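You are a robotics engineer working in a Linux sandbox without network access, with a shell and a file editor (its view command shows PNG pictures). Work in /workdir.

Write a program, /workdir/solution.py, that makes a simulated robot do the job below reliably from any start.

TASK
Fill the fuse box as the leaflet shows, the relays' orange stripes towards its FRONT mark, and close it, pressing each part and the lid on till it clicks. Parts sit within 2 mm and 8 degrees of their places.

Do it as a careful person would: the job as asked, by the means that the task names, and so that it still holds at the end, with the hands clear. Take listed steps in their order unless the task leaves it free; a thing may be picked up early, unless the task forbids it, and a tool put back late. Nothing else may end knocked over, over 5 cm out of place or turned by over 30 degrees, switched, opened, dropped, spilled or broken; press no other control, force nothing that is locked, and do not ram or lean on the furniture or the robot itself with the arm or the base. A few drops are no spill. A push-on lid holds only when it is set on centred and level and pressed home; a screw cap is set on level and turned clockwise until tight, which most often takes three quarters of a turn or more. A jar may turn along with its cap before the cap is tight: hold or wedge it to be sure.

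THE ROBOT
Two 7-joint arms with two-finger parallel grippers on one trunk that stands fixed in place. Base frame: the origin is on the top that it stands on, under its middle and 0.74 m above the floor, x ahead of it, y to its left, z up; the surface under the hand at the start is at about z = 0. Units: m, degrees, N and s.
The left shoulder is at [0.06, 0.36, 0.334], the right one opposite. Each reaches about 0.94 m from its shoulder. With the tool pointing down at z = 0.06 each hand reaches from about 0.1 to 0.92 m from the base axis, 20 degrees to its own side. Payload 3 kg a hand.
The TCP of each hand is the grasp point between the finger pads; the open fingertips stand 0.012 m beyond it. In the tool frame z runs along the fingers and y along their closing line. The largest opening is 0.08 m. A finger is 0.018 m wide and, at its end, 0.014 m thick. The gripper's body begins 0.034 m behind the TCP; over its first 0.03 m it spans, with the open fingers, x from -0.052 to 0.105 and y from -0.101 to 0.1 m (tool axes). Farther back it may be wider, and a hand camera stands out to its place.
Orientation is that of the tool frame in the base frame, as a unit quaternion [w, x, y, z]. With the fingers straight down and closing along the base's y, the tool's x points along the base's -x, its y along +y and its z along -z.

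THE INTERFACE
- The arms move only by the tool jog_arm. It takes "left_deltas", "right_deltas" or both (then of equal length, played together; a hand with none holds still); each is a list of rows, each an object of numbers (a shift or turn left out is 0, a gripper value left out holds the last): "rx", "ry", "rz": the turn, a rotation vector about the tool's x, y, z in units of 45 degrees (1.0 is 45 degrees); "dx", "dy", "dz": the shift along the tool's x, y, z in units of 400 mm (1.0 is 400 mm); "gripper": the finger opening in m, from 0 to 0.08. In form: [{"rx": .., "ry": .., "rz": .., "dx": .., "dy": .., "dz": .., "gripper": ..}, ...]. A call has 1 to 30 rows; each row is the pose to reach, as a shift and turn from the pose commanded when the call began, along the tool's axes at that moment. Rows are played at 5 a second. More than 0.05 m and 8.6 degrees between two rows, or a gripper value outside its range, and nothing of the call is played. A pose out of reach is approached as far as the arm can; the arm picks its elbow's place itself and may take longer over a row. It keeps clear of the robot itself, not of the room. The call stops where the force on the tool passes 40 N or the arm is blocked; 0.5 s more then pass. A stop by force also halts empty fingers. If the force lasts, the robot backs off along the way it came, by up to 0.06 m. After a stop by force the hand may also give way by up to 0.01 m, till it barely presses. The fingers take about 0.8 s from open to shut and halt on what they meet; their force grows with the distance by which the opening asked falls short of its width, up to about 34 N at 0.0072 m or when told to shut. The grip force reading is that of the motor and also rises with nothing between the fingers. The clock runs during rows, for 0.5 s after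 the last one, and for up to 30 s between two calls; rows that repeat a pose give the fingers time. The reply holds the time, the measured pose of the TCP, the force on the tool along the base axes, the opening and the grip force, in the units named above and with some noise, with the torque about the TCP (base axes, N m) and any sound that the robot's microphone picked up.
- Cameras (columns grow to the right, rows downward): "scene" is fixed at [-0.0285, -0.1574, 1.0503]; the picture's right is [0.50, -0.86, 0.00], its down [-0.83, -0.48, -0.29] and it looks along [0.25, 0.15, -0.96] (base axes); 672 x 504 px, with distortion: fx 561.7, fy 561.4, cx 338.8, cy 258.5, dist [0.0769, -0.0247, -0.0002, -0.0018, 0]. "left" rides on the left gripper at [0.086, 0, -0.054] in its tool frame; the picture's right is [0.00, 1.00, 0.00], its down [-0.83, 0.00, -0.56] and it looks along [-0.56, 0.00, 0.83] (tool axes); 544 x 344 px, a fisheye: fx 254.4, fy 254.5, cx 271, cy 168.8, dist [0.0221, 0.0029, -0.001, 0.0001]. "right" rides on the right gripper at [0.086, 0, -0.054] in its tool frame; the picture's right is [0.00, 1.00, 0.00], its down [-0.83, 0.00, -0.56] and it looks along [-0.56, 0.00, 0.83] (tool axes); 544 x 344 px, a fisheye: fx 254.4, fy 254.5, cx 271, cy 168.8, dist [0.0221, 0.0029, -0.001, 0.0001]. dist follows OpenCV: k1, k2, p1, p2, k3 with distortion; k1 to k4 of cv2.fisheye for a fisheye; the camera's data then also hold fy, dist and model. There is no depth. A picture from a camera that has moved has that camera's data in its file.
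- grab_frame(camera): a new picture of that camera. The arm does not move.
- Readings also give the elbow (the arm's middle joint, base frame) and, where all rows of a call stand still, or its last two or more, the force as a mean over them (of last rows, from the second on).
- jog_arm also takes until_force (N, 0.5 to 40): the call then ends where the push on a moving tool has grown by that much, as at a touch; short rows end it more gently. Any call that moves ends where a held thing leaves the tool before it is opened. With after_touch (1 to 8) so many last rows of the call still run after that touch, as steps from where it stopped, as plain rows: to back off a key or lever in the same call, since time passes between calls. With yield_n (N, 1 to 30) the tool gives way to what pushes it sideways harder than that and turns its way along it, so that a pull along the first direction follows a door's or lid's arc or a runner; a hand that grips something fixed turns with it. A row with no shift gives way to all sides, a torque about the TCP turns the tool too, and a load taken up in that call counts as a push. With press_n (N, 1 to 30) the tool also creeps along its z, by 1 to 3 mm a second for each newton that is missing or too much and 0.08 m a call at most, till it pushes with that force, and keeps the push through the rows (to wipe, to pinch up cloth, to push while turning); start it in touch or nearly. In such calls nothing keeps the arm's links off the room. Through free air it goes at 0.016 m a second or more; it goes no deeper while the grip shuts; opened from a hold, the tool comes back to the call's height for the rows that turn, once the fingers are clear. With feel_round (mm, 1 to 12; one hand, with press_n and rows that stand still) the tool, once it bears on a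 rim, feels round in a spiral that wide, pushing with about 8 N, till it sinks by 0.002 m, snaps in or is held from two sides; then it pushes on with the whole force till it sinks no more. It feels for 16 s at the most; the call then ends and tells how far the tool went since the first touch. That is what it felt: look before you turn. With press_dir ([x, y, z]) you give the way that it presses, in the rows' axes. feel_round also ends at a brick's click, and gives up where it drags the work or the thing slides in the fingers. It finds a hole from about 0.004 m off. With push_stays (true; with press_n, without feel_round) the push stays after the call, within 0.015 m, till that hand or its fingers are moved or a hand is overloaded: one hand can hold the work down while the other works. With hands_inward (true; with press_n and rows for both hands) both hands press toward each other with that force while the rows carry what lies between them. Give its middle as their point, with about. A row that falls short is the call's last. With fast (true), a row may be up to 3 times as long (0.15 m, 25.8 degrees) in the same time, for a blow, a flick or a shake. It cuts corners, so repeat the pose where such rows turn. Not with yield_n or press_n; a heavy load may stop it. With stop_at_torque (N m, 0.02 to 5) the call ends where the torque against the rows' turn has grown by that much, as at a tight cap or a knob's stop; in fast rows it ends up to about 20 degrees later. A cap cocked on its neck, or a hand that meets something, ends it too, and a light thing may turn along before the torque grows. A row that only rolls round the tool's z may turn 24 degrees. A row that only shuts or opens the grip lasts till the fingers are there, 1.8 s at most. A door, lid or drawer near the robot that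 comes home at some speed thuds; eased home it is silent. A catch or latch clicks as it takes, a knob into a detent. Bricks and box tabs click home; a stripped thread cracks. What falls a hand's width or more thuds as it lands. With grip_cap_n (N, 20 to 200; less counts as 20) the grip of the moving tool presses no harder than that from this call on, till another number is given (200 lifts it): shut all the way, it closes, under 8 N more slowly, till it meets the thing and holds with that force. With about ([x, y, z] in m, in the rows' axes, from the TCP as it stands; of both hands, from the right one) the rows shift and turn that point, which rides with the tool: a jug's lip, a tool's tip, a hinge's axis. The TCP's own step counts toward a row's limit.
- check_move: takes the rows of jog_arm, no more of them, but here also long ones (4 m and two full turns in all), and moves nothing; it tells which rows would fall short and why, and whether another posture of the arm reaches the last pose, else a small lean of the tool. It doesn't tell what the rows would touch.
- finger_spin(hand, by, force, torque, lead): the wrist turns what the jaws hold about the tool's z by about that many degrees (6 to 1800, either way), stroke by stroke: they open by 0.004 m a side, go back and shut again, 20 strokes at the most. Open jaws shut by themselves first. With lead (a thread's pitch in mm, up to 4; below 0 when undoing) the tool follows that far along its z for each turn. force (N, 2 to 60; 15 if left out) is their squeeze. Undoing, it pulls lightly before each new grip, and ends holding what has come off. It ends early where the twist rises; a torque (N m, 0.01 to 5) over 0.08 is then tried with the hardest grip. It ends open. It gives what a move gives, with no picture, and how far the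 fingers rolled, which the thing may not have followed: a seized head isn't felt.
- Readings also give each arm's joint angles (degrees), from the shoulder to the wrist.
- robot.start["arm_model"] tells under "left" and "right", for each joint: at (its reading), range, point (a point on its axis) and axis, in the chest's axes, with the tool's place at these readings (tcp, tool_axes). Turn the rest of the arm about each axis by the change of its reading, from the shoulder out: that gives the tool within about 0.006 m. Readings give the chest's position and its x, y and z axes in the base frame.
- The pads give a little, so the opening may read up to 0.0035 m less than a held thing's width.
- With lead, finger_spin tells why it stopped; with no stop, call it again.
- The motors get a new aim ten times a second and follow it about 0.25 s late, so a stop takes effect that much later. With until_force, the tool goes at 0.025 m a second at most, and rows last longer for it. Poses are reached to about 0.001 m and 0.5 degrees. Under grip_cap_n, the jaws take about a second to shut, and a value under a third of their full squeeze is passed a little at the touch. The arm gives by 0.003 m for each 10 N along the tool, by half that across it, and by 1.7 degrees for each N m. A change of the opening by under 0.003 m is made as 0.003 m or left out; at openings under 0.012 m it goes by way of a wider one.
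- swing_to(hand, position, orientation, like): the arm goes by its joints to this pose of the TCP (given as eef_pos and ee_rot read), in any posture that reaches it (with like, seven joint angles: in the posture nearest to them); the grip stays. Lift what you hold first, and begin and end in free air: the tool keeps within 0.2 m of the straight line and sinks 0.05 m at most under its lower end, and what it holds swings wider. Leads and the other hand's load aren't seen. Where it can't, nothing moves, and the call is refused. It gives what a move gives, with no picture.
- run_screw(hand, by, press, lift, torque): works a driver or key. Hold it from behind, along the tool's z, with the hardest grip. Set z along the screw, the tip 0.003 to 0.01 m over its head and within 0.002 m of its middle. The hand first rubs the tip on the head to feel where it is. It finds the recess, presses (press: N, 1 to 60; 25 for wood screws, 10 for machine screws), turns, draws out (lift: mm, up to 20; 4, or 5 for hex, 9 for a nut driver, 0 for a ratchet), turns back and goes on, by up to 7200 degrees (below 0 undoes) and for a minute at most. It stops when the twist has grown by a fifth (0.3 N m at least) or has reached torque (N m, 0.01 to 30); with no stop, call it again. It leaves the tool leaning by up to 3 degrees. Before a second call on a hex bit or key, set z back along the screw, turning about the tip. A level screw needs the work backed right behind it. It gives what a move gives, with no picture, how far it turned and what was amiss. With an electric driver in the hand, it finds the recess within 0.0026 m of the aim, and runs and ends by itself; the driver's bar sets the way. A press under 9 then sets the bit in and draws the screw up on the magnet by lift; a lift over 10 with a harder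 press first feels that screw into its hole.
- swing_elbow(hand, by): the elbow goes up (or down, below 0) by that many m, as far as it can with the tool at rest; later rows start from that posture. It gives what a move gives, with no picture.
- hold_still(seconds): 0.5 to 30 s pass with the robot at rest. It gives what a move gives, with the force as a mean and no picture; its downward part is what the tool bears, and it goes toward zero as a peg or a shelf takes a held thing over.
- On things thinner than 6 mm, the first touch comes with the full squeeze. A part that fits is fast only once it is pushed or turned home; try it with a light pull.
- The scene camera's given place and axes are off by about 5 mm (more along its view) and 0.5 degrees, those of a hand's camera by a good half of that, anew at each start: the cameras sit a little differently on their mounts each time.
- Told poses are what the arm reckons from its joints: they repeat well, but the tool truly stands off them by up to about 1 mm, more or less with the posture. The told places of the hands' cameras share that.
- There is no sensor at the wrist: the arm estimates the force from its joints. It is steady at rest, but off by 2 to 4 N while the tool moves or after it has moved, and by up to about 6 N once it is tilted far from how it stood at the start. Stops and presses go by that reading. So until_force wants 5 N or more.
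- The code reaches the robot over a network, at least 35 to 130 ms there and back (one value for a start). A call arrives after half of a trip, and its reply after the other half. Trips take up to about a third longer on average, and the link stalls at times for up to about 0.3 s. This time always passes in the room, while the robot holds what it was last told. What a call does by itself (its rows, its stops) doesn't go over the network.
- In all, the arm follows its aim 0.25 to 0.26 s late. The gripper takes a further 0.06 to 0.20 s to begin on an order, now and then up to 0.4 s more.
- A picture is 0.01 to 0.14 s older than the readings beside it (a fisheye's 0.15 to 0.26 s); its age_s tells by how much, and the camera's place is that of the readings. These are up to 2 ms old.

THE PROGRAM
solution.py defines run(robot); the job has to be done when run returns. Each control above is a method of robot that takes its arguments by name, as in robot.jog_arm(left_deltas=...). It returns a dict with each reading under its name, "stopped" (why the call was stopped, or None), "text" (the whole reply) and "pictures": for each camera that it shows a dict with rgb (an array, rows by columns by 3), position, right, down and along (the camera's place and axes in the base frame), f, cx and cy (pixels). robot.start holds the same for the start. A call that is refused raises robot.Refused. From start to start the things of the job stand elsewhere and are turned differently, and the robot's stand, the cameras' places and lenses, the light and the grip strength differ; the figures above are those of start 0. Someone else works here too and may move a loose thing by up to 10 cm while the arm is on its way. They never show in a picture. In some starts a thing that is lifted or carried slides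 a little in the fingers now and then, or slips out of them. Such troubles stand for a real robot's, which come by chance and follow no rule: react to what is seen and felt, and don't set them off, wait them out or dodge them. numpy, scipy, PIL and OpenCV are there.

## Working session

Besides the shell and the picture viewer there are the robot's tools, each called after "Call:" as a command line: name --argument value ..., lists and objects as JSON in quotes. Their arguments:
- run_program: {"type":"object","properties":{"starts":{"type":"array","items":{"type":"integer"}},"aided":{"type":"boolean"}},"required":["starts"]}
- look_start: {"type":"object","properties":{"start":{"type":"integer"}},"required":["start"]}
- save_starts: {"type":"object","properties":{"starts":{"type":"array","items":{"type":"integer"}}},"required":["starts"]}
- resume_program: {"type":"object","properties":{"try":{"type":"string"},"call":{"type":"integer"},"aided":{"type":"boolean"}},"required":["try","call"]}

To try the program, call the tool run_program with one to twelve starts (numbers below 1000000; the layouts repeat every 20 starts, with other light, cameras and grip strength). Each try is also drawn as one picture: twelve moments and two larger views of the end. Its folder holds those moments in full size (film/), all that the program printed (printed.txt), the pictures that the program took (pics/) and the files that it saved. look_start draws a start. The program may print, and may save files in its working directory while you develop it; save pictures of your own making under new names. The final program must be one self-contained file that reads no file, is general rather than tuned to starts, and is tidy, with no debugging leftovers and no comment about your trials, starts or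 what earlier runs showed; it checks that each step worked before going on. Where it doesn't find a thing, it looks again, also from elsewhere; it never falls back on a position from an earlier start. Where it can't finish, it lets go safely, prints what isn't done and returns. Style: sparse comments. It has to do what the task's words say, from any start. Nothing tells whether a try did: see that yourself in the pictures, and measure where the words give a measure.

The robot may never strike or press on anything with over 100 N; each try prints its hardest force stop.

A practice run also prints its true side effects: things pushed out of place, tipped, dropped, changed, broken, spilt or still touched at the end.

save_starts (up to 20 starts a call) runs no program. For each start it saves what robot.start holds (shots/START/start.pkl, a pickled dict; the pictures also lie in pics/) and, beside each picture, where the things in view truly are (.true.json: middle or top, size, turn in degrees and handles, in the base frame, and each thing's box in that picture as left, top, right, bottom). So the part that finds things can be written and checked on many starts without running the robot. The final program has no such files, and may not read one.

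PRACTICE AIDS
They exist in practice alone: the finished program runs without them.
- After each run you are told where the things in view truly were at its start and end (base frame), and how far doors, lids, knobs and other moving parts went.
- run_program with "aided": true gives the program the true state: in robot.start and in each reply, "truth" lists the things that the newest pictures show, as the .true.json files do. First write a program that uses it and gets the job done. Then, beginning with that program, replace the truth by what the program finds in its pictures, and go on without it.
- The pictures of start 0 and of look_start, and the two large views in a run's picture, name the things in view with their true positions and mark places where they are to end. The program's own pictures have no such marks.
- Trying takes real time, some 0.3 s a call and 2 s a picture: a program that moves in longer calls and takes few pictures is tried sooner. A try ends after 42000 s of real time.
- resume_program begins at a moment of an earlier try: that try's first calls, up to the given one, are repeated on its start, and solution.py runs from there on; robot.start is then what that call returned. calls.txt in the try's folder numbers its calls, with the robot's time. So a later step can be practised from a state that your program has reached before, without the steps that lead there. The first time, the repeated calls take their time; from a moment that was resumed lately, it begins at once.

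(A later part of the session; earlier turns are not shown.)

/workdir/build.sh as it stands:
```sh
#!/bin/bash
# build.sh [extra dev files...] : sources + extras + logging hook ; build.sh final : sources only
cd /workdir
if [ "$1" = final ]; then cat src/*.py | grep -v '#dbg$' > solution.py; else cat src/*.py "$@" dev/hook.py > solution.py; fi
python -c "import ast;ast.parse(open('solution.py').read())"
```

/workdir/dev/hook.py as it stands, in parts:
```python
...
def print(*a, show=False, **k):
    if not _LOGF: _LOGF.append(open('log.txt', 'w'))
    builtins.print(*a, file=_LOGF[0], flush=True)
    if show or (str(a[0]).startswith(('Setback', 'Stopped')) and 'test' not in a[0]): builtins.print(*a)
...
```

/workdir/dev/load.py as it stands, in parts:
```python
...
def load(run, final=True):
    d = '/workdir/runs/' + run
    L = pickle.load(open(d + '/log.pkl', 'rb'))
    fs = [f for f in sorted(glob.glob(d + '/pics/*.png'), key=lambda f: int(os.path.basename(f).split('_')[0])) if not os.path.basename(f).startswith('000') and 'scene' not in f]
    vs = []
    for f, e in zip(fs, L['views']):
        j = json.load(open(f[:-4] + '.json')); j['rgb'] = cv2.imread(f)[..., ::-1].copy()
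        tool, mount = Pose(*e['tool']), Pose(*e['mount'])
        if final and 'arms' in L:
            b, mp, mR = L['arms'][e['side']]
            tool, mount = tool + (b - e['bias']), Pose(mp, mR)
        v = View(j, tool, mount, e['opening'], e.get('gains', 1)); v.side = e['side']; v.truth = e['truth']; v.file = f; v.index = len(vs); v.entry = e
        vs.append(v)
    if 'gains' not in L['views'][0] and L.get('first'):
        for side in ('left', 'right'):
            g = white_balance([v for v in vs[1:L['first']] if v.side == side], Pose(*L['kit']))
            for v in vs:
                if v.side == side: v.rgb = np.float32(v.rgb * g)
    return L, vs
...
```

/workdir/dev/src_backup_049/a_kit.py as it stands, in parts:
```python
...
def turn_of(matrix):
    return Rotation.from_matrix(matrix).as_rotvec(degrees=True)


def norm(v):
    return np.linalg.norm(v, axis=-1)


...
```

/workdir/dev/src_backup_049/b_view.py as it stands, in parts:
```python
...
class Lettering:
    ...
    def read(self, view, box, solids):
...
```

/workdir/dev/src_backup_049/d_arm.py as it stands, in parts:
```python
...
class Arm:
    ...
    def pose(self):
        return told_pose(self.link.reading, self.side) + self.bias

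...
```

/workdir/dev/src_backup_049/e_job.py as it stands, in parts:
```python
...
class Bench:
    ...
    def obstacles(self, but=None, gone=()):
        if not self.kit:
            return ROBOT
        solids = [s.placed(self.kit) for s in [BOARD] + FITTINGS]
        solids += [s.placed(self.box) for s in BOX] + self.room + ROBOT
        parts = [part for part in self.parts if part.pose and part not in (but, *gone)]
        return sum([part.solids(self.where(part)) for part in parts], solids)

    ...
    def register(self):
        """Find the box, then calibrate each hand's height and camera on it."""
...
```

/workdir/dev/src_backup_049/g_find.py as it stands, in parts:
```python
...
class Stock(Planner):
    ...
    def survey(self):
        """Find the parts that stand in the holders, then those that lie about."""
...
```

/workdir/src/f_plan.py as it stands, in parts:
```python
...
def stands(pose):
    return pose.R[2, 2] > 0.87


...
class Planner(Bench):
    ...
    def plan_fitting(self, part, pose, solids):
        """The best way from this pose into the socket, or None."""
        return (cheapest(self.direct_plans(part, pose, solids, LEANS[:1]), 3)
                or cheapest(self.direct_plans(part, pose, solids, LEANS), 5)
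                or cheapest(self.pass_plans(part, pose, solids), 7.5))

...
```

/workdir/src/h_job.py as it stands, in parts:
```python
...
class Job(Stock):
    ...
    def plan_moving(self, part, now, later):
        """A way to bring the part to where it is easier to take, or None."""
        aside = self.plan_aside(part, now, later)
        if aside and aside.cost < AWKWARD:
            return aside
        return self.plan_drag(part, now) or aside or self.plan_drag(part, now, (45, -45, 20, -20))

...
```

```bash
cd /workdir && python - <<'E'
import glob, json, os, numpy as np
d='runs/052_start519'
calls=[l.split() for l in open(d+'/calls.txt')]
print(len(calls), calls[-1])
grabs=[c for c in calls if c[3]=='grab_frame']
pics=sorted(glob.glob(d+'/pics/*.json'), key=lambda f:int(os.path.basename(f).split('_')[0]))
print(len(grabs),len(pics))
print(open(pics[5]).read()[:600])
for g,f in zip(grabs[::-1],pics[::-1]):
    j=json.load(open(f)); g.append(os.path.basename(f)); g.append(np.round(np.array(j['position'])*1000).astype(int).tolist())
for g in grabs: print(g[0],g[1],*g[4:], end=' | ')
E
```

```text
875 ['875', '1666.3', 's', 'jog_arm']
115 118
{"position": [0.2209, -0.1285, 0.2193], "right": [-0.7042, 0.71, -0.0009], "down": [0.584, 0.5801, 0.5678], "along": [0.4036, 0.3994, -0.8232], "f": 254.4, "cx": 271.0, "cy": 168.8, "fy": 254.5, "dist": [0.0221, 0.0029, -0.001, 0.0001], "model": "fisheye", "age_s": 0.238}
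5 12.4 006_right.json [306, 1, 346] | 15 26.6 019_right.json [196, -67, 190] | 18 30.2 022_right.json [221, -128, 219] | 21 33.8 026_right.json [282, -154, 199] | 24 38.1 029_right.json [366, -90, 190] | 36 61.7 045_left.json [169, -109, 189] | 39 65.2 049_left.json [195, -48, 219] | 42 68.8 052_left.json [255, -24, 199] | 45 73.2 056_left.json [338, -87, 189] | 49 81.0 061_left.json [309, -250, 174] | 53 87.0 066_left.json [190, -282, 174] | 58 97.0 072_left.json [333, -443, 173] | 62 102.5 077_left.json [351, -325, 173] | 65 107.3 080_left.json [405, -228, 173] | 68 112.0 084_left.json [319, -315, 174] | 71 119.3 088_left.json [491, -315, 174] | 74 124.1 091_left.json [298, 176, 174] | 81 135.8 100_right.json [407, -399, 174] | 85 141.8 104_right.json [213, 92, 175] | 88 146.5 108_right.json [299, 6, 174] | 91 151.3 111_right.json [385, 92, 174] | 101 199.6 123_left.json [237, -411, 143] | 104 204.4 126_left.json [183, -442, 130] | 114 222.7 138_left.json [190, -109, 236] | 117 230.6 142_left.json [301, -284, 175] | 120 234.5 145_left.json [359, -352, 175] | 125 274.5 151_left.json [246, -420, 144] | 128 279.2 155_left.json [195, -456, 121] | 143 340.8 172_left.json [361, -346, 141] | 146 344.4 175_left.json [335, -345, 118] | 156 365.5 186_left.json [188, -108, 232] | 159 372.4 189_left.json [265, -216, 173] | 163 378.0 194_left.json [177, -234, 175] | 167 387.0 198_left.json [332, -472, 174] | 171 392.5 202_left.json [350, -355, 174] | 176 427.0 208_left.json [376, -354, 140] | 179 430.7 211_left.json [351, -353, 117] | 190 452.6 223_left.json [188, -109, 234] | 193 461.9 226_left.json [335, -250, 175] | 196 466.7 229_left.json [179, -247, 174] | 201 476.8 235_left.json [333, -486, 175] | 204 480.7 238_left.json [351, -369, 175] | 209 519.2 244_left.json [238, -350,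 139] | 212 524.0 247_left.json [192, -321, 112] | 230 560.9 266_right.json [200, 130, 152] | 233 565.2 269_right.json [145, 130, 139] | 242 580.2 279_right.json [212, -21, 151] | 259 612.4 297_left.json [370, 157, 152] | 262 616.5 300_left.json [370, 212, 140] | 271 631.8 310_left.json [296, 19, 152] | 288 664.1 328_right.json [301, 97, 152] | 291 668.1 331_right.json [300, 42, 139] | 300 683.4 340_right.json [298, -196, 153] | 318 717.0 359_left.json [299, 90, 152] | 321 721.4 362_left.json [299, 144, 139] | 330 736.4 371_left.json [297, -62, 152] | 344 759.5 386_left.json [230, 90, 154] | 347 763.5 389_left.json [230, 145, 141] | 356 779.6 399_left.json [296, -89, 152] | 371 806.8 414_left.json [368, 90, 152] | 374 811.1 417_left.json [368, 145, 140] | 383 826.6 427_left.json [297, -117, 151] | 397 849.6 441_left.json [431, -261, 140] | 400 853.6 444_left.json [431, -206, 126] | 409 869.4 454_left.json [257, 63, 139] | 423 891.5 468_left.json [380, -239, 140] | 426 895.6 471_left.json [380, -184, 126] | 435 910.7 481_left.json [255, 20, 139] | 449 932.7 495_left.json [431, -227, 140] | 452 936.0 498_left.json [430, -252, 125] | 461 951.9 507_left.json [256, -24, 140] | 475 973.6 522_left.json [380, -248, 139] | 478 977.0 525_left.json [381, -274, 125] | 487 992.3 534_left.json [256, -67, 139] | 501 1014.8 549_left.json [412, -314, 140] | 504 1018.9 552_left.json [466, -314, 126] | 514 1035.0 562_left.json [341, -196, 139] | 531 1063.8 579_left.json [189, -107, 234] | 534 1072.5 583_left.json [301, -212, 174] | 537 1077.2 586_left.json [215, -297, 175] | 541 1087.9 590_left.json [300, -384, 174] | 545 1094.2 594_left.json [387, -299, 174] | 549 1107.0 598_left.json [271, -296, 140] | 552 1111.5 601_left.json [217, -297, 126] | 562 1131.6 612_left.json [304, -16, 139] |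 576 1154.9 626_left.json [332, -334, 137] | 579 1158.8 629_left.json [387, -335, 124] | 589 1175.5 639_left.json [304, -43, 139] | 607 1208.1 658_left.json [351, -371, 139] | 610 1212.1 661_left.json [386, -371, 125] | 619 1228.1 670_left.json [303, -70, 139] | 634 1250.6 685_left.json [336, -262, 139] | 637 1253.9 689_left.json [312, -262, 126] | 647 1270.3 699_left.json [302, -97, 138] | 666 1303.4 718_right.json [395, 92, 140] | 669 1307.5 721_right.json [344, 115, 113] | 681 1332.1 734_left.json [396, 78, 261] | 683 1334.4 736_left.json [346, 66, 287] | 701 1369.3 754_left.json [357, 6, 92] | 707 1378.6 760_left.json [132, -122, 138] | 726 1415.4 780_left.json [332, -262, 140] | 729 1419.8 783_left.json [387, -263, 126] | 739 1436.5 793_left.json [303, -151, 138] | 754 1459.2 808_left.json [337, -298, 140] | 757 1462.8 811_left.json [312, -298, 127] | 767 1478.7 822_left.json [304, -177, 138] | 790 1520.8 845_right.json [391, 127, 139] | 793 1525.1 848_right.json [336, 130, 111] | 805 1549.1 860_left.json [395, 79, 260] | 807 1551.4 863_left.json [345, 67, 286] | 825 1585.0 881_left.json [355, 8, 93] | 832 1599.1 888_left.json [303, -205, 139] | 847 1622.8 903_left.json [409, -80, 155] | 850 1626.9 906_left.json [410, -25, 142] | 859 1641.5 916_left.json [256, -24, 155] | 
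```

```bash
cd /workdir && sed -n '487,501p;514,533p' runs/052_start519/calls.txt | tr '\n' '|'; ls runs/052_start519/film; ls -d runs/*9 | tail -12
```

```text
487 992.3 s grab_frame|488 994.3 s jog_arm|489 996.5 s jog_arm|490 998.4 s jog_arm|491 1000.6 s jog_arm|492 1002.0 s jog_arm|493 1003.0 s jog_arm|494 1004.8 s jog_arm|495 1006.6 s jog_arm|496 1007.6 s jog_arm|497 1008.6 s jog_arm|498 1009.3 s check_move|499 1013.3 s jog_arm|500 1014.3 s jog_arm|501 1014.8 s grab_frame|514 1035.0 s grab_frame|515 1036.8 s jog_arm|516 1039.0 s jog_arm|517 1040.9 s jog_arm|518 1043.1 s jog_arm|519 1044.3 s jog_arm|520 1045.3 s jog_arm|521 1047.1 s jog_arm|522 1049.0 s jog_arm|523 1050.0 s jog_arm|524 1051.0 s jog_arm|525 1052.6 s swing_elbow|526 1052.8 s check_move|527 1054.5 s jog_arm|528 1056.5 s jog_arm|529 1056.7 s check_move|530 1063.3 s jog_arm|531 1063.8 s grab_frame|532 1068.0 s check_move|533 1072.0 s jog_arm|00_0s.png
01_41s.png
02_80s.png
03_127s.png
04_218s.png
05_354s.png
06_598s.png
07_820s.png
08_1068s.png
09_1253s.png
10_1472s.png
11_1666s.png
runs/012_start19
runs/013_start109
runs/014_start119
runs/023_start209
runs/024_start209
runs/032_start329
runs/039_start339
runs/040_start339
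runs/041_start339
runs/042_start359
runs/049_start459
runs/052_start519
```

```bash
cd /workdir && cp solution.py dev/solution_final_052.py && cat > solution.py <<'E'
import cv2
def run(robot):
    print(robot.start['text'][:1500])
    for cam in ('scene', 'left'):
        robot.grab_frame(camera=cam)
    raise SystemExit('diagnosis only')
E
```

```text
(no output)
```

Call:
resume_program --try "052_start519" --call 527

```text
start 519: the program crashed; ended at 1055 s after 2 calls; force stops 0; side effects: none; picture: runs/053_start519/film.png
truly, at the start (base frame, m): black cube relay middle [0.297, 0.125, 0.031], turned -90.0 degrees; grey cube relay middle [0.367, 0.125, 0.031], turned -90.0 degrees; black cube relay middle [0.227, 0.125, 0.031], turned -90.0 degrees; blue micro relay middle [0.367, 0.058, 0.031], turned -90.0 degrees; white micro relay middle [0.227, 0.058, 0.031], turned -90.0 degrees; blue micro relay middle [0.297, 0.058, 0.031], turned -90.0 degrees; green cartridge fuse middle [0.432, -0.292, 0.023], turned -90.0 degrees; pink cartridge fuse middle [0.382, -0.27, 0.023], turned -90.0 degrees; yellow cartridge fuse middle [0.432, -0.338, 0.023], turned -90.0 degrees; blue cartridge fuse middle [0.382, -0.36, 0.023], turned -90.0 degrees; red cartridge fuse middle [0.382, -0.315, 0.023], turned -90.0 degrees; red blade fuse middle [0.302, -0.298, 0.023], turned -90.0 degrees; blue blade fuse middle [0.25, -0.344, 0.015], turned 150.0 degrees; orange blade fuse middle [0.302, -0.37, 0.023], turned -90.0 degrees; yellow blade fuse middle [0.227, -0.262, 0.023], turned -90.0 degrees; red blade fuse middle [0.23, -0.418, 0.003], turned 115.0 degrees
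truly, at the end (base frame, m): black cube relay middle [0.297, -0.112, 0.045], turned -90.0 degrees; grey cube relay middle [0.297, -0.068, 0.045], turned -90.0 degrees; black cube relay middle [0.297, -0.024, 0.045], turned -90.0 degrees; blue micro relay middle [0.297, -0.204, 0.045], turned -90.0 degrees; white micro relay middle [0.297, -0.176, 0.045], turned -90.0 degrees; blue micro relay middle [0.297, -0.148, 0.045], turned -90.0 degrees; green cartridge fuse middle [0.256, -0.024, 0.052], turned -90.0 degrees; pink cartridge fuse middle [0.256, -0.067, 0.052], turned -90.0 degrees; yellow cartridge fuse middle [0.256, -0.11, 0.052], turned -90.0 degrees; blue cartridge fuse middle [0.256, -0.153, 0.052], turned -90.0 degrees; red cartridge fuse middle [0.256, -0.197, 0.052], turned -91.0 degrees; red blade fuse middle [0.302, -0.298, 0.023], turned -90.0 degrees; blue blade fuse middle [0.428, 0.125, 0.015], turned 179.0 degrees; orange blade fuse middle [0.302, -0.37, 0.023], turned -90.0 degrees; yellow blade fuse middle [0.227, -0.262, 0.023], turned -90.0 degrees; red blade fuse middle [0.428, 0.076, 0.015], turned -4.0 degrees
time_s: 1054.5
left_eef_pos: [0.248, -0.2775, 0.0881]
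left_ee_rot: [-0.003, 1.0, 0.001, -0.005]
left_wrist_force: [-2.0, 0.7, -1.9]
left_wrist_torque: [0.14, -0.38, -0.07]
left_gripper_width: 0.013
left_finger_force: 0.0
left_joint angles: [61.0, 39.8, 13.9, 99.4, -12.4, 42.9, -99.0]
left_elbow: [0.171, 0.1201, 0.525]
right_eef_pos: [0.5714, -0.3616, 0.4293]
right_ee_rot: [-0.002, 0.0, 1.0, -0.003]
right_wrist_force: [-0.1, 0.2, 1.4]
right_wrist_torque: [0.2, -0.02, 0.04]
right_gripper_width: 0.0
right_finger_force: 23.0
right_joint angles: [-4.9, -9.1, 4.5, 114.4, 0.5, 74.8, -0.6]
right_elbow: [0.0921, -0.3561, 0.6589]
left joints allow a turn about the tool's z of: [130.0, -20.0]
chest position: [0.0001, -0.0001, 0.334]
chest axes: [[1.0, 0.0, 0.0], [0.0, 1.0, 0.0], [0.0, 0.0, 1.0]]
stops so far: 1
stopped in row 6 (left hand): the arm was blocked (arm near the other arm); the commanded pose is now the measured one
diagnosis only
```

```bash
cd /workdir && ./build.sh final && md5sum solution.py dev/solution_final_052.py
```

```text
e2d95a29a6574b245215d346e800568f  solution.py
e2d95a29a6574b245215d346e800568f  dev/solution_final_052.py
```

Call:
run_program --starts '[522,536,538,527,525,531,532,537]'

```text
start 522: the program ran to its end; ended at 1760 s after 825 calls; force stops 1, the hardest at 40 N; side effects: none; picture: runs/054_start522/film.png
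truly, at the start (base frame, m): black cube relay middle [0.247, 0.275, 0.031], turned -90.0 degrees; grey cube relay middle [0.317, 0.275, 0.031], turned -90.0 degrees; black cube relay middle [0.177, 0.275, 0.031], turned -90.0 degrees; blue micro relay middle [0.317, 0.208, 0.031], turned -90.0 degrees; white micro relay middle [0.177, 0.208, 0.031], turned -90.0 degrees; blue micro relay middle [0.247, 0.208, 0.031], turned -90.0 degrees; green cartridge fuse middle [0.382, -0.142, 0.023], turned -90.0 degrees; pink cartridge fuse middle [0.313, -0.109, 0.018], turned -3.0 degrees; yellow cartridge fuse middle [0.382, -0.188, 0.023], turned -90.0 degrees; blue cartridge fuse middle [0.332, -0.21, 0.023], turned -90.0 degrees; red cartridge fuse middle [0.332, -0.165, 0.023], turned -90.0 degrees; red blade fuse middle [0.271, -0.132, 0.015], turned 136.0 degrees; blue blade fuse middle [0.177, -0.184, 0.023], turned -90.0 degrees; orange blade fuse middle [0.252, -0.22, 0.023], turned -90.0 degrees; yellow blade fuse middle [0.177, -0.112, 0.023], turned -90.0 degrees; red blade fuse middle [0.177, -0.22, 0.023], turned -90.0 degrees
truly, at the end (base frame, m): black cube relay middle [0.247, 0.126, 0.045], turned -90.0 degrees; grey cube relay middle [0.247, 0.082, 0.045], turned -90.0 degrees; black cube relay middle [0.247, 0.038, 0.045], turned -90.0 degrees; blue micro relay middle [0.248, -0.054, 0.045], turned -90.0 degrees; white micro relay middle [0.248, -0.026, 0.045], turned -90.0 degrees; blue micro relay middle [0.248, 0.002, 0.045], turned -90.0 degrees; green cartridge fuse middle [0.206, 0.126, 0.052], turned -90.0 degrees; pink cartridge fuse middle [0.206, 0.083, 0.052], turned 90.0 degrees; yellow cartridge fuse middle [0.206, 0.04, 0.052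], turned 90.0 degrees; blue cartridge fuse middle [0.207, -0.004, 0.052], turned -90.0 degrees; red cartridge fuse middle [0.207, -0.047, 0.052], turned -90.0 degrees; red blade fuse middle [0.168, 0.026, 0.049], turned 90.0 degrees; blue blade fuse middle [0.169, -0.055, 0.049], turned -90.0 degrees; orange blade fuse middle [0.169, 0.08, 0.049], turned -90.0 degrees; yellow blade fuse middle [0.168, 0.053, 0.049], turned -90.0 degrees; red blade fuse middle [0.169, 0.134, 0.049], turned -90.0 degrees

start 536: the program ran to its end; ended at 2310 s after 1066 calls; force stops 1, the hardest at 40 N; side effects: none; picture: runs/054_start536/film.png
truly, at the start (base frame, m): black cube relay middle [0.347, 0.275, 0.031], turned -90.0 degrees; grey cube relay middle [0.417, 0.275, 0.031], turned -90.0 degrees; black cube relay middle [0.277, 0.275, 0.031], turned -90.0 degrees; blue micro relay middle [0.405, 0.234, 0.02], turned -14.0 degrees; white micro relay middle [0.277, 0.208, 0.031], turned -90.0 degrees; blue micro relay middle [0.347, 0.208, 0.031], turned -90.0 degrees; green cartridge fuse middle [0.482, -0.142, 0.023], turned -90.0 degrees; pink cartridge fuse middle [0.432, -0.12, 0.023], turned -90.0 degrees; yellow cartridge fuse middle [0.482, -0.188, 0.023], turned -90.0 degrees; blue cartridge fuse middle [0.432, -0.21, 0.023], turned -90.0 degrees; red cartridge fuse middle [0.432, -0.165, 0.023], turned -90.0 degrees; red blade fuse middle [0.352, -0.148, 0.023], turned -90.0 degrees; blue blade fuse middle [0.292, -0.168, 0.015], turned -112.0 degrees; orange blade fuse middle [0.352, -0.22, 0.023], turned -90.0 degrees; yellow blade fuse middle [0.277, -0.112, 0.023], turned -90.0 degrees; red blade fuse middle [0.304, -0.222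, 0.015], turned 3.0 degrees
truly, at the end (base frame, m): black cube relay middle [0.347, 0.038, 0.045], turned -90.0 degrees; grey cube relay middle [0.347, 0.082, 0.045], turned -90.0 degrees; black cube relay middle [0.347, 0.126, 0.045], turned -90.0 degrees; blue micro relay middle [0.347, -0.054, 0.045], turned -90.0 degrees; white micro relay middle [0.347, -0.026, 0.045], turned -90.0 degrees; blue micro relay middle [0.347, 0.002, 0.045], turned -90.0 degrees; green cartridge fuse middle [0.306, 0.126, 0.052], turned -90.0 degrees; pink cartridge fuse middle [0.306, 0.083, 0.052], turned -91.0 degrees; yellow cartridge fuse middle [0.306, 0.04, 0.052], turned -90.0 degrees; blue cartridge fuse middle [0.306, -0.003, 0.052], turned -90.0 degrees; red cartridge fuse middle [0.306, -0.047, 0.052], turned -90.0 degrees; red blade fuse middle [0.268, 0.134, 0.049], turned -90.0 degrees; blue blade fuse middle [0.268, -0.055, 0.049], turned 90.0 degrees; orange blade fuse middle [0.268, 0.08, 0.049], turned -90.0 degrees; yellow blade fuse middle [0.268, 0.053, 0.049], turned -90.0 degrees; red blade fuse middle [0.268, 0.026, 0.049], turned -90.0 degrees

start 538: the program ran to its end; ended at 2251 s after 1095 calls; force stops 1, the hardest at 40 N; side effects: none; picture: runs/054_start538/film.png
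truly, at the start (base frame, m): black cube relay middle [0.347, 0.325, 0.031], turned -90.0 degrees; grey cube relay middle [0.417, 0.325, 0.031], turned -90.0 degrees; black cube relay middle [0.277, 0.325, 0.031], turned -90.0 degrees; blue micro relay middle [0.417, 0.258, 0.031], turned -90.0 degrees; white micro relay middle [0.277, 0.258, 0.031], turned -90.0 degrees; blue micro relay middle [0.347, 0.258, 0.031], turned -90.0 degrees; green cartridge fuse middle [0.482, -0.092, 0.023], turned -90.0 degrees; pink cartridge fuse middle [0.432, -0.07, 0.023], turned -90.0 degrees; yellow cartridge fuse middle [0.482, -0.138, 0.023], turned -90.0 degrees; blue cartridge fuse middle [0.432, -0.16, 0.023], turned -90.0 degrees; red cartridge fuse middle [0.432, -0.115, 0.023], turned -90.0 degrees; red blade fuse middle [0.352, -0.098, 0.023], turned -90.0 degrees; blue blade fuse middle [0.277, -0.134, 0.023], turned -90.0 degrees; orange blade fuse middle [0.368, -0.197, 0.009], turned -150.0 degrees; yellow blade fuse middle [0.291, -0.042, 0.015], turned -80.0 degrees; red blade fuse middle [0.277, -0.17, 0.023], turned -90.0 degrees
truly, at the end (base frame, m): black cube relay middle [0.348, 0.177, 0.045], turned -90.0 degrees; grey cube relay middle [0.348, 0.133, 0.045], turned -90.0 degrees; black cube relay middle [0.348, 0.089, 0.045], turned -90.0 degrees; blue micro relay middle [0.348, -0.003, 0.045], turned -90.0 degrees; white micro relay middle [0.348, 0.025, 0.045], turned -90.0 degrees; blue micro relay middle [0.348, 0.053, 0.045], turned -90.0 degrees; green cartridge fuse middle [0.307, 0.177, 0.052], turned -90.0 degrees; pink cartridge fuse middle [0.307, 0.134, 0.052], turned -91.0 degrees; yellow cartridge fuse middle [0.307, 0.091,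 0.052], turned -90.0 degrees; blue cartridge fuse middle [0.307, 0.047, 0.052], turned -89.0 degrees; red cartridge fuse middle [0.307, 0.004, 0.052], turned -90.0 degrees; red blade fuse middle [0.269, 0.185, 0.049], turned -90.0 degrees; blue blade fuse middle [0.269, -0.004, 0.049], turned -90.0 degrees; orange blade fuse middle [0.269, 0.131, 0.049], turned 90.0 degrees; yellow blade fuse middle [0.269, 0.104, 0.049], turned -90.0 degrees; red blade fuse middle [0.269, 0.077, 0.049], turned -90.0 degrees
Setback: a part slipped out of the fingers.
Setback: a part slipped out of the fingers.
Setback: a part slipped out of the fingers.
Setback: the orange blade fuse does not find its socket.
Setback: the fingers met something beside the yellow blade fuse.

start 527: the program ran to its end; ended at 1583 s after 774 calls; force stops 4, the hardest at 51 N; side effects: none; picture: runs/054_start527/film.png
truly, at the start (base frame, m): black cube relay middle [0.347, 0.275, 0.031], turned -90.0 degrees; grey cube relay middle [0.417, 0.275, 0.031], turned -90.0 degrees; black cube relay middle [0.277, 0.275, 0.031], turned -90.0 degrees; blue micro relay middle [0.417, 0.208, 0.031], turned -90.0 degrees; white micro relay middle [0.277, 0.208, 0.031], turned -90.0 degrees; blue micro relay middle [0.347, 0.208, 0.031], turned -90.0 degrees; green cartridge fuse middle [0.464, -0.123, 0.018], turned -72.0 degrees; pink cartridge fuse middle [0.412, -0.108, 0.018], turned -33.0 degrees; yellow cartridge fuse middle [0.482, -0.188, 0.023], turned -90.0 degrees; blue cartridge fuse middle [0.432, -0.21, 0.023], turned -90.0 degrees; red cartridge fuse middle [0.432, -0.165, 0.023], turned -90.0 degrees; red blade fuse middle [0.352, -0.148, 0.023], turned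 -90.0 degrees; blue blade fuse middle [0.277, -0.184, 0.023], turned -90.0 degrees; orange blade fuse middle [0.352, -0.22, 0.023], turned -90.0 degrees; yellow blade fuse middle [0.277, -0.112, 0.023], turned -90.0 degrees; red blade fuse middle [0.277, -0.22, 0.023], turned -90.0 degrees
truly, at the end (base frame, m): black cube relay middle [0.347, 0.037, 0.045], turned -90.0 degrees; grey cube relay middle [0.347, 0.081, 0.045], turned -90.0 degrees; black cube relay middle [0.347, 0.125, 0.045], turned -90.0 degrees; blue micro relay middle [0.347, -0.055, 0.045], turned -90.0 degrees; white micro relay middle [0.347, -0.027, 0.045], turned -90.0 degrees; blue micro relay middle [0.347, 0.001, 0.045], turned -90.0 degrees; green cartridge fuse middle [0.306, 0.126, 0.052], turned 90.0 degrees; pink cartridge fuse middle [0.306, 0.083, 0.052], turned 90.0 degrees; yellow cartridge fuse middle [0.306, 0.039, 0.052], turned -90.0 degrees; blue cartridge fuse middle [0.306, -0.004, 0.052], turned -90.0 degrees; red cartridge fuse middle [0.306, -0.047, 0.052], turned -90.0 degrees; red blade fuse middle [0.269, 0.134, 0.049], turned -90.0 degrees; blue blade fuse middle [0.268, 0.107, 0.049], turned -90.0 degrees; orange blade fuse middle [0.269, 0.08, 0.049], turned -90.0 degrees; yellow blade fuse middle [0.269, 0.053, 0.049], turned -90.0 degrees; red blade fuse middle [0.269, 0.026, 0.049], turned -90.0 degrees
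Setback: the right hand was stopped on its way.

start 525: the program ran to its end; ended at 1251 s after 638 calls; force stops 1, the hardest at 53 N; side effects: none; picture: runs/054_start525/film.png
truly, at the start (base frame, m): black cube relay middle [0.297, 0.225, 0.031], turned -90.0 degrees; grey cube relay middle [0.367, 0.225, 0.031], turned -90.0 degrees; black cube relay middle [0.227, 0.225, 0.031], turned -90.0 degrees; blue micro relay middle [0.367, 0.158, 0.031], turned -90.0 degrees; white micro relay middle [0.227, 0.158, 0.031], turned -90.0 degrees; blue micro relay middle [0.297, 0.158, 0.031], turned -90.0 degrees; green cartridge fuse middle [0.432, -0.192, 0.023], turned -90.0 degrees; pink cartridge fuse middle [0.382, -0.17, 0.023], turned -90.0 degrees; yellow cartridge fuse middle [0.432, -0.238, 0.023], turned -90.0 degrees; blue cartridge fuse middle [0.382, -0.26, 0.023], turned -90.0 degrees; red cartridge fuse middle [0.382, -0.215, 0.023], turned -90.0 degrees; red blade fuse middle [0.302, -0.198, 0.023], turned -90.0 degrees; orange blade fuse middle [0.302, -0.27, 0.023], turned -90.0 degrees; green blade fuse middle [0.302, -0.162, 0.023], turned -90.0 degrees; blue blade fuse middle [0.302, -0.234, 0.023], turned -90.0 degrees; clear fuse box lid middle [0.41, -0.01, 0.032], turned -90.0 degrees
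truly, at the end (base frame, m): black cube relay middle [0.297, -0.013, 0.045], turned -90.0 degrees; grey cube relay middle [0.297, 0.031, 0.045], turned -90.0 degrees; black cube relay middle [0.297, 0.075, 0.045], turned -90.0 degrees; blue micro relay middle [0.297, -0.105, 0.045], turned -90.0 degrees; white micro relay middle [0.297, -0.077, 0.045], turned -90.0 degrees; blue micro relay middle [0.297, -0.049, 0.045], turned -90.0 degrees; green cartridge fuse middle [0.256, 0.075, 0.052], turned -90.0 degrees; pink cartridge fuse middle [0.256, 0.032, 0.052], turned -90.0 degrees; yellow cartridge fuse middle [0.256, -0.011, 0.052], turned -90.0 degrees; blue cartridge fuse middle [0.256, -0.054, 0.052], turned -90.0 degrees; red cartridge fuse middle [0.256, -0.098, 0.052], turned -90.0 degrees; red blade fuse middle [0.218, 0.083, 0.049], turned -90.0 degrees; blue blade fuse middle [0.218, -0.106, 0.049], turned -90.0 degrees; orange blade fuse middle [0.218, 0.029, 0.049], turned -90.0 degrees; yellow blade fuse middle [0.218, 0.002, 0.049], turned -90.0 degrees; red blade fuse middle [0.219, -0.025, 0.049], turned -90.0 degrees

start 531: the program ran to its end; ended at 1454 s after 743 calls; force stops 1, the hardest at 53 N; side effects: none; picture: runs/054_start531/film.png
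truly, at the start (base frame, m): black cube relay middle [0.347, 0.225, 0.031], turned -90.0 degrees; grey cube relay middle [0.417, 0.225, 0.031], turned -90.0 degrees; black cube relay middle [0.277, 0.225, 0.031], turned -90.0 degrees; blue micro relay middle [0.417, 0.158, 0.031], turned -90.0 degrees; white micro relay middle [0.277, 0.158, 0.031], turned -90.0 degrees; blue micro relay middle [0.347, 0.158, 0.031], turned -90.0 degrees; green cartridge fuse middle [0.482, -0.192, 0.023], turned -90.0 degrees; pink cartridge fuse middle [0.432, -0.17, 0.023], turned -90.0 degrees; yellow cartridge fuse middle [0.482, -0.238, 0.023], turned -90.0 degrees; blue cartridge fuse middle [0.437, -0.279, 0.018], turned 91.0 degrees; red cartridge fuse middle [0.432, -0.215, 0.023], turned -90.0 degrees; red blade fuse middle [0.352, -0.198, 0.023], turned -90.0 degrees; blue blade fuse middle [0.277, -0.234, 0.023], turned -90.0 degrees; orange blade fuse middle [0.352, -0.27, 0.023], turned -90.0 degrees; yellow blade fuse middle [0.277, -0.162, 0.023], turned -90.0 degrees; red blade fuse middle [0.277, -0.27, 0.023], turned -90.0 degrees
truly, at the end (base frame, m): black cube relay middle [0.348, 0.076, 0.045], turned -91.0 degrees; grey cube relay middle [0.347, 0.032, 0.045], turned -90.0 degrees; black cube relay middle [0.347, -0.012, 0.045], turned -91.0 degrees; blue micro relay middle [0.347, -0.104, 0.045], turned -91.0 degrees; white micro relay middle [0.347, -0.076, 0.045], turned -90.0 degrees; blue micro relay middle [0.347, -0.048, 0.045], turned -90.0 degrees; green cartridge fuse middle [0.307, 0.077, 0.052], turned -90.0 degrees; pink cartridge fuse middle [0.306, 0.033, 0.052], turned -90.0 degrees; yellow cartridge fuse middle [0.306, -0.01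, 0.052], turned -91.0 degrees; blue cartridge fuse middle [0.306, -0.053, 0.052], turned 89.0 degrees; red cartridge fuse middle [0.306, -0.096, 0.052], turned -91.0 degrees; red blade fuse middle [0.269, 0.085, 0.049], turned -90.0 degrees; blue blade fuse middle [0.268, -0.104, 0.049], turned -90.0 degrees; orange blade fuse middle [0.268, 0.031, 0.049], turned -90.0 degrees; yellow blade fuse middle [0.268, 0.004, 0.049], turned -90.0 degrees; red blade fuse middle [0.268, -0.023, 0.049], turned -90.0 degrees

start 532: the program did not end by itself; ended at 141 s after 87 calls; force stops 0; side effects: none; picture: runs/054_start532/film.png
truly, at the start (base frame, m): black cube relay middle [0.347, 0.225, 0.031], turned -90.0 degrees; grey cube relay middle [0.417, 0.225, 0.031], turned -90.0 degrees; black cube relay middle [0.277, 0.225, 0.031], turned -90.0 degrees; blue micro relay middle [0.417, 0.158, 0.031], turned -90.0 degrees; white micro relay middle [0.277, 0.158, 0.031], turned -90.0 degrees; blue micro relay middle [0.347, 0.158, 0.031], turned -90.0 degrees; green cartridge fuse middle [0.482, -0.192, 0.023], turned -90.0 degrees; pink cartridge fuse middle [0.432, -0.17, 0.023], turned -90.0 degrees; yellow cartridge fuse middle [0.482, -0.238, 0.023], turned -90.0 degrees; blue cartridge fuse middle [0.432, -0.26, 0.023], turned -90.0 degrees; red cartridge fuse middle [0.432, -0.215, 0.023], turned -90.0 degrees; red blade fuse middle [0.352, -0.198, 0.023], turned -90.0 degrees; blue blade fuse middle [0.291, -0.216, 0.015], turned 180.0 degrees; orange blade fuse middle [0.352, -0.27, 0.023], turned -90.0 degrees; yellow blade fuse middle [0.303, -0.161, 0.015], turned 160.0 degrees; red blade fuse middle [0.277, -0.27, 0.023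], turned -90.0 degrees
truly, at the end (base frame, m): black cube relay middle [0.347, 0.225, 0.031], turned -90.0 degrees; grey cube relay middle [0.417, 0.225, 0.031], turned -90.0 degrees; black cube relay middle [0.277, 0.225, 0.031], turned -90.0 degrees; blue micro relay middle [0.417, 0.158, 0.031], turned -90.0 degrees; white micro relay middle [0.277, 0.158, 0.031], turned -90.0 degrees; blue micro relay middle [0.347, 0.158, 0.031], turned -90.0 degrees; green cartridge fuse middle [0.482, -0.192, 0.023], turned -90.0 degrees; pink cartridge fuse middle [0.432, -0.17, 0.023], turned -90.0 degrees; yellow cartridge fuse middle [0.482, -0.238, 0.023], turned -90.0 degrees; blue cartridge fuse middle [0.432, -0.26, 0.023], turned -90.0 degrees; red cartridge fuse middle [0.432, -0.215, 0.023], turned -90.0 degrees; red blade fuse middle [0.352, -0.198, 0.023], turned -90.0 degrees; blue blade fuse middle [0.291, -0.216, 0.015], turned 180.0 degrees; orange blade fuse middle [0.352, -0.27, 0.023], turned -90.0 degrees; yellow blade fuse middle [0.303, -0.161, 0.015], turned 160.0 degrees; red blade fuse middle [0.277, -0.27, 0.023], turned -90.0 degrees

start 537: the program ran to its end; ended at 1480 s after 750 calls; force stops 2, the hardest at 40 N; side effects: none; picture: runs/054_start537/film.png
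truly, at the start (base frame, m): black cube relay middle [0.313, 0.161, 0.032], turned 138.0 degrees; grey cube relay middle [0.367, 0.175, 0.031], turned -90.0 degrees; black cube relay middle [0.227, 0.175, 0.031], turned -90.0 degrees; blue micro relay middle [0.367, 0.108, 0.031], turned -90.0 degrees; white micro relay middle [0.227, 0.108, 0.031], turned -90.0 degrees; blue micro relay middle [0.297, 0.108, 0.031], turned -90.0 degrees; green cartridge fuse middle [0.432, -0.242, 0.023], turned -90.0 degrees; pink cartridge fuse middle [0.362, -0.235, 0.018], turned 11.0 degrees; yellow cartridge fuse middle [0.432, -0.288, 0.023], turned -90.0 degrees; blue cartridge fuse middle [0.382, -0.31, 0.023], turned -90.0 degrees; red cartridge fuse middle [0.382, -0.265, 0.023], turned -90.0 degrees; red blade fuse middle [0.302, -0.248, 0.023], turned -90.0 degrees; blue blade fuse middle [0.227, -0.284, 0.023], turned -90.0 degrees; orange blade fuse middle [0.302, -0.32, 0.023], turned -90.0 degrees; yellow blade fuse middle [0.227, -0.212, 0.023], turned -90.0 degrees; red blade fuse middle [0.227, -0.32, 0.023], turned -90.0 degrees
truly, at the end (base frame, m): black cube relay middle [0.299, -0.063, 0.045], turned -90.0 degrees; grey cube relay middle [0.299, -0.019, 0.045], turned -90.0 degrees; black cube relay middle [0.299, 0.025, 0.045], turned -90.0 degrees; blue micro relay middle [0.298, -0.155, 0.045], turned -90.0 degrees; white micro relay middle [0.298, -0.127, 0.045], turned -90.0 degrees; blue micro relay middle [0.298, -0.099, 0.045], turned -90.0 degrees; green cartridge fuse middle [0.258, 0.025, 0.052], turned -90.0 degrees; pink cartridge fuse middle [0.258, -0.018, 0.052], turned 90.0 degrees; yellow cartridge fuse middle [0.258, -0.061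, 0.052], turned -90.0 degrees; blue cartridge fuse middle [0.257, -0.104, 0.052], turned -90.0 degrees; red cartridge fuse middle [0.257, -0.148, 0.052], turned -90.0 degrees; red blade fuse middle [0.22, 0.033, 0.049], turned -90.0 degrees; blue blade fuse middle [0.22, 0.006, 0.049], turned -90.0 degrees; orange blade fuse middle [0.22, -0.021, 0.049], turned -90.0 degrees; yellow blade fuse middle [0.219, -0.048, 0.049], turned -90.0 degrees; red blade fuse middle [0.219, -0.075, 0.049], turned -90.0 degrees
```

```bash
cd /workdir; ls -la --time-style=full-iso runs/054_start532 runs/054_start532/film | cut -c30-; ls -la --time-style=full-iso runs/054_start532/pics | tail -4 | cut -c30-; cat runs/054_start532/printed.txt; tail -3 runs/054_start532/calls.txt; free -m; cat /sys/fs/cgroup/memory.max /sys/fs/cgroup/memory.peak /sys/fs/cgroup/memory.events 2>/dev/null; dmesg 2>/dev/null | tail -5; for d in runs/054_*; do echo $d $(stat -c %y $d/solution.py | cut -c12-19) $(stat -c %y $d/film.png | cut -c12-19); done
```

```text
 4096 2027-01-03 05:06:59.003749111 +0000 .
 4096 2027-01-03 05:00:21.267766973 +0000 ..
 1726 1970-01-01 00:00:00.000000000 +0000 calls.txt
 4096 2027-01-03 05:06:57.691749170 +0000 film
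17428 1970-01-01 00:00:00.000000000 +0000 film.png
 4096 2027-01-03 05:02:53.182068222 +0000 pics
    0 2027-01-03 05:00:03.271767781 +0000 printed.txt
95956 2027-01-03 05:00:02.847767800 +0000 solution.py



96 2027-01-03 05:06:57.691749170 +0000 .
96 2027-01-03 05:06:59.003749111 +0000 ..
21 1970-01-01 00:00:00.000000000 +0000 00_0s.png
66 1970-01-01 00:00:00.000000000 +0000 01_12s.png
98 1970-01-01 00:00:00.000000000 +0000 02_24s.png
95 1970-01-01 00:00:00.000000000 +0000 03_38s.png
25 1970-01-01 00:00:00.000000000 +0000 04_50s.png
52 1970-01-01 00:00:00.000000000 +0000 05_60s.png
38 1970-01-01 00:00:00.000000000 +0000 06_76s.png
20 1970-01-01 00:00:00.000000000 +0000 07_87s.png
96 1970-01-01 00:00:00.000000000 +0000 08_101s.png
67 1970-01-01 00:00:00.000000000 +0000 09_115s.png
74 1970-01-01 00:00:00.000000000 +0000 10_131s.png
55 1970-01-01 00:00:00.000000000 +0000 11_141s.png
68 1970-01-01 00:00:00.000000000 +0000 104_right.json
22 1970-01-01 00:00:00.000000000 +0000 104_right.png
73 1970-01-01 00:00:00.000000000 +0000 108_right.json
16 1970-01-01 00:00:00.000000000 +0000 108_right.png
85 136.6 s check_move
86 140.5 s jog_arm
87 141.0 s grab_frame
               total        used        free      shared  buff/cache   available
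Mem:            3987         387        3637          13         172        3599
Swap:              0           0           0
runs/054_start522 05:00:20 00:00:00
runs/054_start525 05:00:18 00:00:00
runs/054_start527 05:00:02 00:00:00
runs/054_start531 05:00:20 00:00:00
runs/054_start532 05:00:02 00:00:00
runs/054_start536 05:00:02 00:00:00
runs/054_start537 05:00:21 00:00:00
runs/054_start538 05:00:02 00:00:00
```

```bash
cd /workdir && ls dev; ls -d runs/*_start*2 | tr '\n' ' '
```

```text
ba.pkl
ba.py
ba2.pkl
ba2.py
base.py
boxplan.npy
brief.py
collect.py
colours.pkl
delta.py
dropblade.py
dropplan.py
e1.py
edge.py
edit.py
ends.pkl
ends.py
ends2.py
ends_rows.pkl
exp1.py
exp2.py
exp3.py
exp4.py
exp5.py
exp6.py
exp7.py
exp_drop.py
exp_one.py
exp_twist.py
exp_wood.py
findtest.py
hook.py
kin.py
layouts.pkl
layouts_all.pkl
lg.sh
load.py
loose.py
m0.pkl
margins.py
picks.py
plantest.py
ptest.py
randplan.py
resume.py
show.py
solution_final_050.py
solution_final_052.py
src_backup_044
src_backup_046
src_backup_049
state.py
t1.py
t2.py
t3.py
vis.py
x.py
x.sh
y.py
runs/013_start102 runs/014_start102 runs/014_start112 runs/022_start102 runs/023_start202 runs/024_start202 runs/025_start302 runs/026_start302 runs/027_start322 runs/030_start342 runs/031_start362 runs/034_start332 runs/037_start332 runs/038_start332 runs/042_start382 runs/043_start402 runs/045_start422 runs/049_start452 runs/049_start462 runs/050_start482 runs/054_start522 runs/054_start532 
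```

```bash
cd /workdir && cat > dev/exp_mem.py <<'E'

def run(robot):
    import resource
    peak = lambda tag: print(tag, resource.getrusage(resource.RUSAGE_SELF).ru_maxrss // 1024, 'MB', 'cpu %.0f' % time.process_time(), show=True)
    job = Job(robot)
    peak('start')
    job.register()
    peak('register')
    job.survey()
    peak('survey')
    for p in job.parts:
        if not stands(p.pose):
            print(p.name, job.kit @ (p.pose @ p.kind.body.pose.p), turn_of(p.pose.R), show=True)
            solids = job.obstacles(but=p)
            plan = job.plan_fitting(p, p.pose, solids) or job.plan_moving(p, solids, solids)
            peak('plan ' + plan.action)
E
./build.sh dev/exp_mem.py
```

```text
(no output)
```

Call:
run_program --starts '[532]' --aided true

```text
start 532: the program ran to its end; ended at 140 s after 89 calls; force stops 0; side effects: none; picture: runs/055_start532/film.png
truly, at the start (base frame, m): black cube relay middle [0.347, 0.225, 0.031], turned -90.0 degrees; grey cube relay middle [0.417, 0.225, 0.031], turned -90.0 degrees; black cube relay middle [0.277, 0.225, 0.031], turned -90.0 degrees; blue micro relay middle [0.417, 0.158, 0.031], turned -90.0 degrees; white micro relay middle [0.277, 0.158, 0.031], turned -90.0 degrees; blue micro relay middle [0.347, 0.158, 0.031], turned -90.0 degrees; green cartridge fuse middle [0.482, -0.192, 0.023], turned -90.0 degrees; pink cartridge fuse middle [0.432, -0.17, 0.023], turned -90.0 degrees; yellow cartridge fuse middle [0.482, -0.238, 0.023], turned -90.0 degrees; blue cartridge fuse middle [0.432, -0.26, 0.023], turned -90.0 degrees; red cartridge fuse middle [0.432, -0.215, 0.023], turned -90.0 degrees; red blade fuse middle [0.352, -0.198, 0.023], turned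 -90.0 degrees; blue blade fuse middle [0.291, -0.216, 0.015], turned 180.0 degrees; orange blade fuse middle [0.352, -0.27, 0.023], turned -90.0 degrees; yellow blade fuse middle [0.303, -0.161, 0.015], turned 160.0 degrees; red blade fuse middle [0.277, -0.27, 0.023], turned -90.0 degrees
truly, at the end (base frame, m): black cube relay middle [0.347, 0.225, 0.031], turned -90.0 degrees; grey cube relay middle [0.417, 0.225, 0.031], turned -90.0 degrees; black cube relay middle [0.277, 0.225, 0.031], turned -90.0 degrees; blue micro relay middle [0.417, 0.158, 0.031], turned -90.0 degrees; white micro relay middle [0.277, 0.158, 0.031], turned -90.0 degrees; blue micro relay middle [0.347, 0.158, 0.031], turned -90.0 degrees; green cartridge fuse middle [0.482, -0.192, 0.023], turned -90.0 degrees; pink cartridge fuse middle [0.432, -0.17, 0.023], turned -90.0 degrees; yellow cartridge fuse middle [0.482, -0.238, 0.023], turned -90.0 degrees; blue cartridge fuse middle [0.432, -0.26, 0.023], turned -90.0 degrees; red cartridge fuse middle [0.432, -0.215, 0.023], turned -90.0 degrees; red blade fuse middle [0.352, -0.198, 0.023], turned -90.0 degrees; blue blade fuse middle [0.291, -0.216, 0.015], turned 180.0 degrees; orange blade fuse middle [0.352, -0.27, 0.023], turned -90.0 degrees; yellow blade fuse middle [0.303, -0.161, 0.015], turned 160.0 degrees; red blade fuse middle [0.277, -0.27, 0.023], turned -90.0 degrees
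start 97 MB cpu 1
register 150 MB cpu 8
survey 637 MB cpu 47
blue blade fuse [ 327.65 -243.13   14.5 ] [ 14.46 119.98 119.98]
plan aside 637 MB cpu 60
yellow blade fuse [ 306.17 -162.45   14.5 ] [77.86 53.78 53.78]
plan aside 637 MB cpu 70
blue blade fuse [ 295.01 -216.25   14.5 ] [68.91 69.85 69.85]
plan aside 637 MB cpu 79
real 230 cpu 78 views 21
```

```bash
cd /workdir && cat > dev/ends.py <<'E'
import sys, glob, os, json, cv2, numpy as np
# left: end of the film; right: the last close picture that shows the middle of the box before the lid is fetched
cells = []
for run in sys.argv[1:]:
    d = 'runs/' + run
    film = cv2.imread(sorted(glob.glob(d + '/film/*.png'))[-1])
    hsv = cv2.cvtColor(film, cv2.COLOR_BGR2HSV)
    m = ((hsv[..., 0] > 45) & (hsv[..., 0] < 95) & (hsv[..., 1] > 50)).astype(np.uint8)
    m = cv2.morphologyEx(m, cv2.MORPH_OPEN, np.ones((5, 5)))
    ys, xs = np.nonzero(m); cx, cy = int((np.percentile(xs, 1) + np.percentile(xs, 99)) / 2), int((np.percentile(ys, 1) + np.percentile(ys, 99)) / 2)
    s = film.shape[1] / 672
    crop = cv2.resize(cv2.getRectSubPix(film, (int(330 * s), int(250 * s)), (cx, cy)), (528, 400), interpolation=cv2.INTER_CUBIC)
    pics = sorted(glob.glob(d + '/pics/*.png'), key=lambda f: int(os.path.basename(f).split('_')[0]))
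    j = json.load(open(pics[-1][:-3] + 'json')); a = np.array(j['along']) * (1, 1, 0)
    mid = np.array(j['position']) + 0.086 * a / np.linalg.norm(a); mid[2] = 0.063
    best = None
    for f in pics[-32:-3]:
        j = json.load(open(f[:-3] + 'json')); q = np.array([j['right'], j['down'], j['along']]) @ (mid - j['position'])
        r = np.hypot(*q[:2]); px = q[:2] / r * np.arctan2(r, q[2]) * 256 + (271, 169)
        steep = (j['position'][2] - 0.063) / np.linalg.norm(q) ** 3
        if 60 < px[0] < 480 and 30 < px[1] < 220 and (best is None or steep > best[0]): best = steep, f, px
    last = cv2.resize(cv2.getRectSubPix(cv2.imread(best[1]), (200, 200), tuple(map(float, best[2]))), (400, 400), interpolation=cv2.INTER_CUBIC) if best else np.zeros((400, 400, 3), np.uint8)
    cv2.putText(crop, run, (5, 22), 0, 0.7, (0, 255, 255), 2)
    cells.append(np.hstack([crop, last]))
if len(cells) % 2: cells.append(0 * cells[0])
cv2.imwrite('ends.png', np.vstack([np.hstack(cells[i:i + 2]) for i in range(0, len(cells), 2)]))
E
python dev/ends.py 054_start522 054_start536 054_start538 054_start527 054_start525 054_start531 054_start537 052_start510
```

```text
(no output)
```

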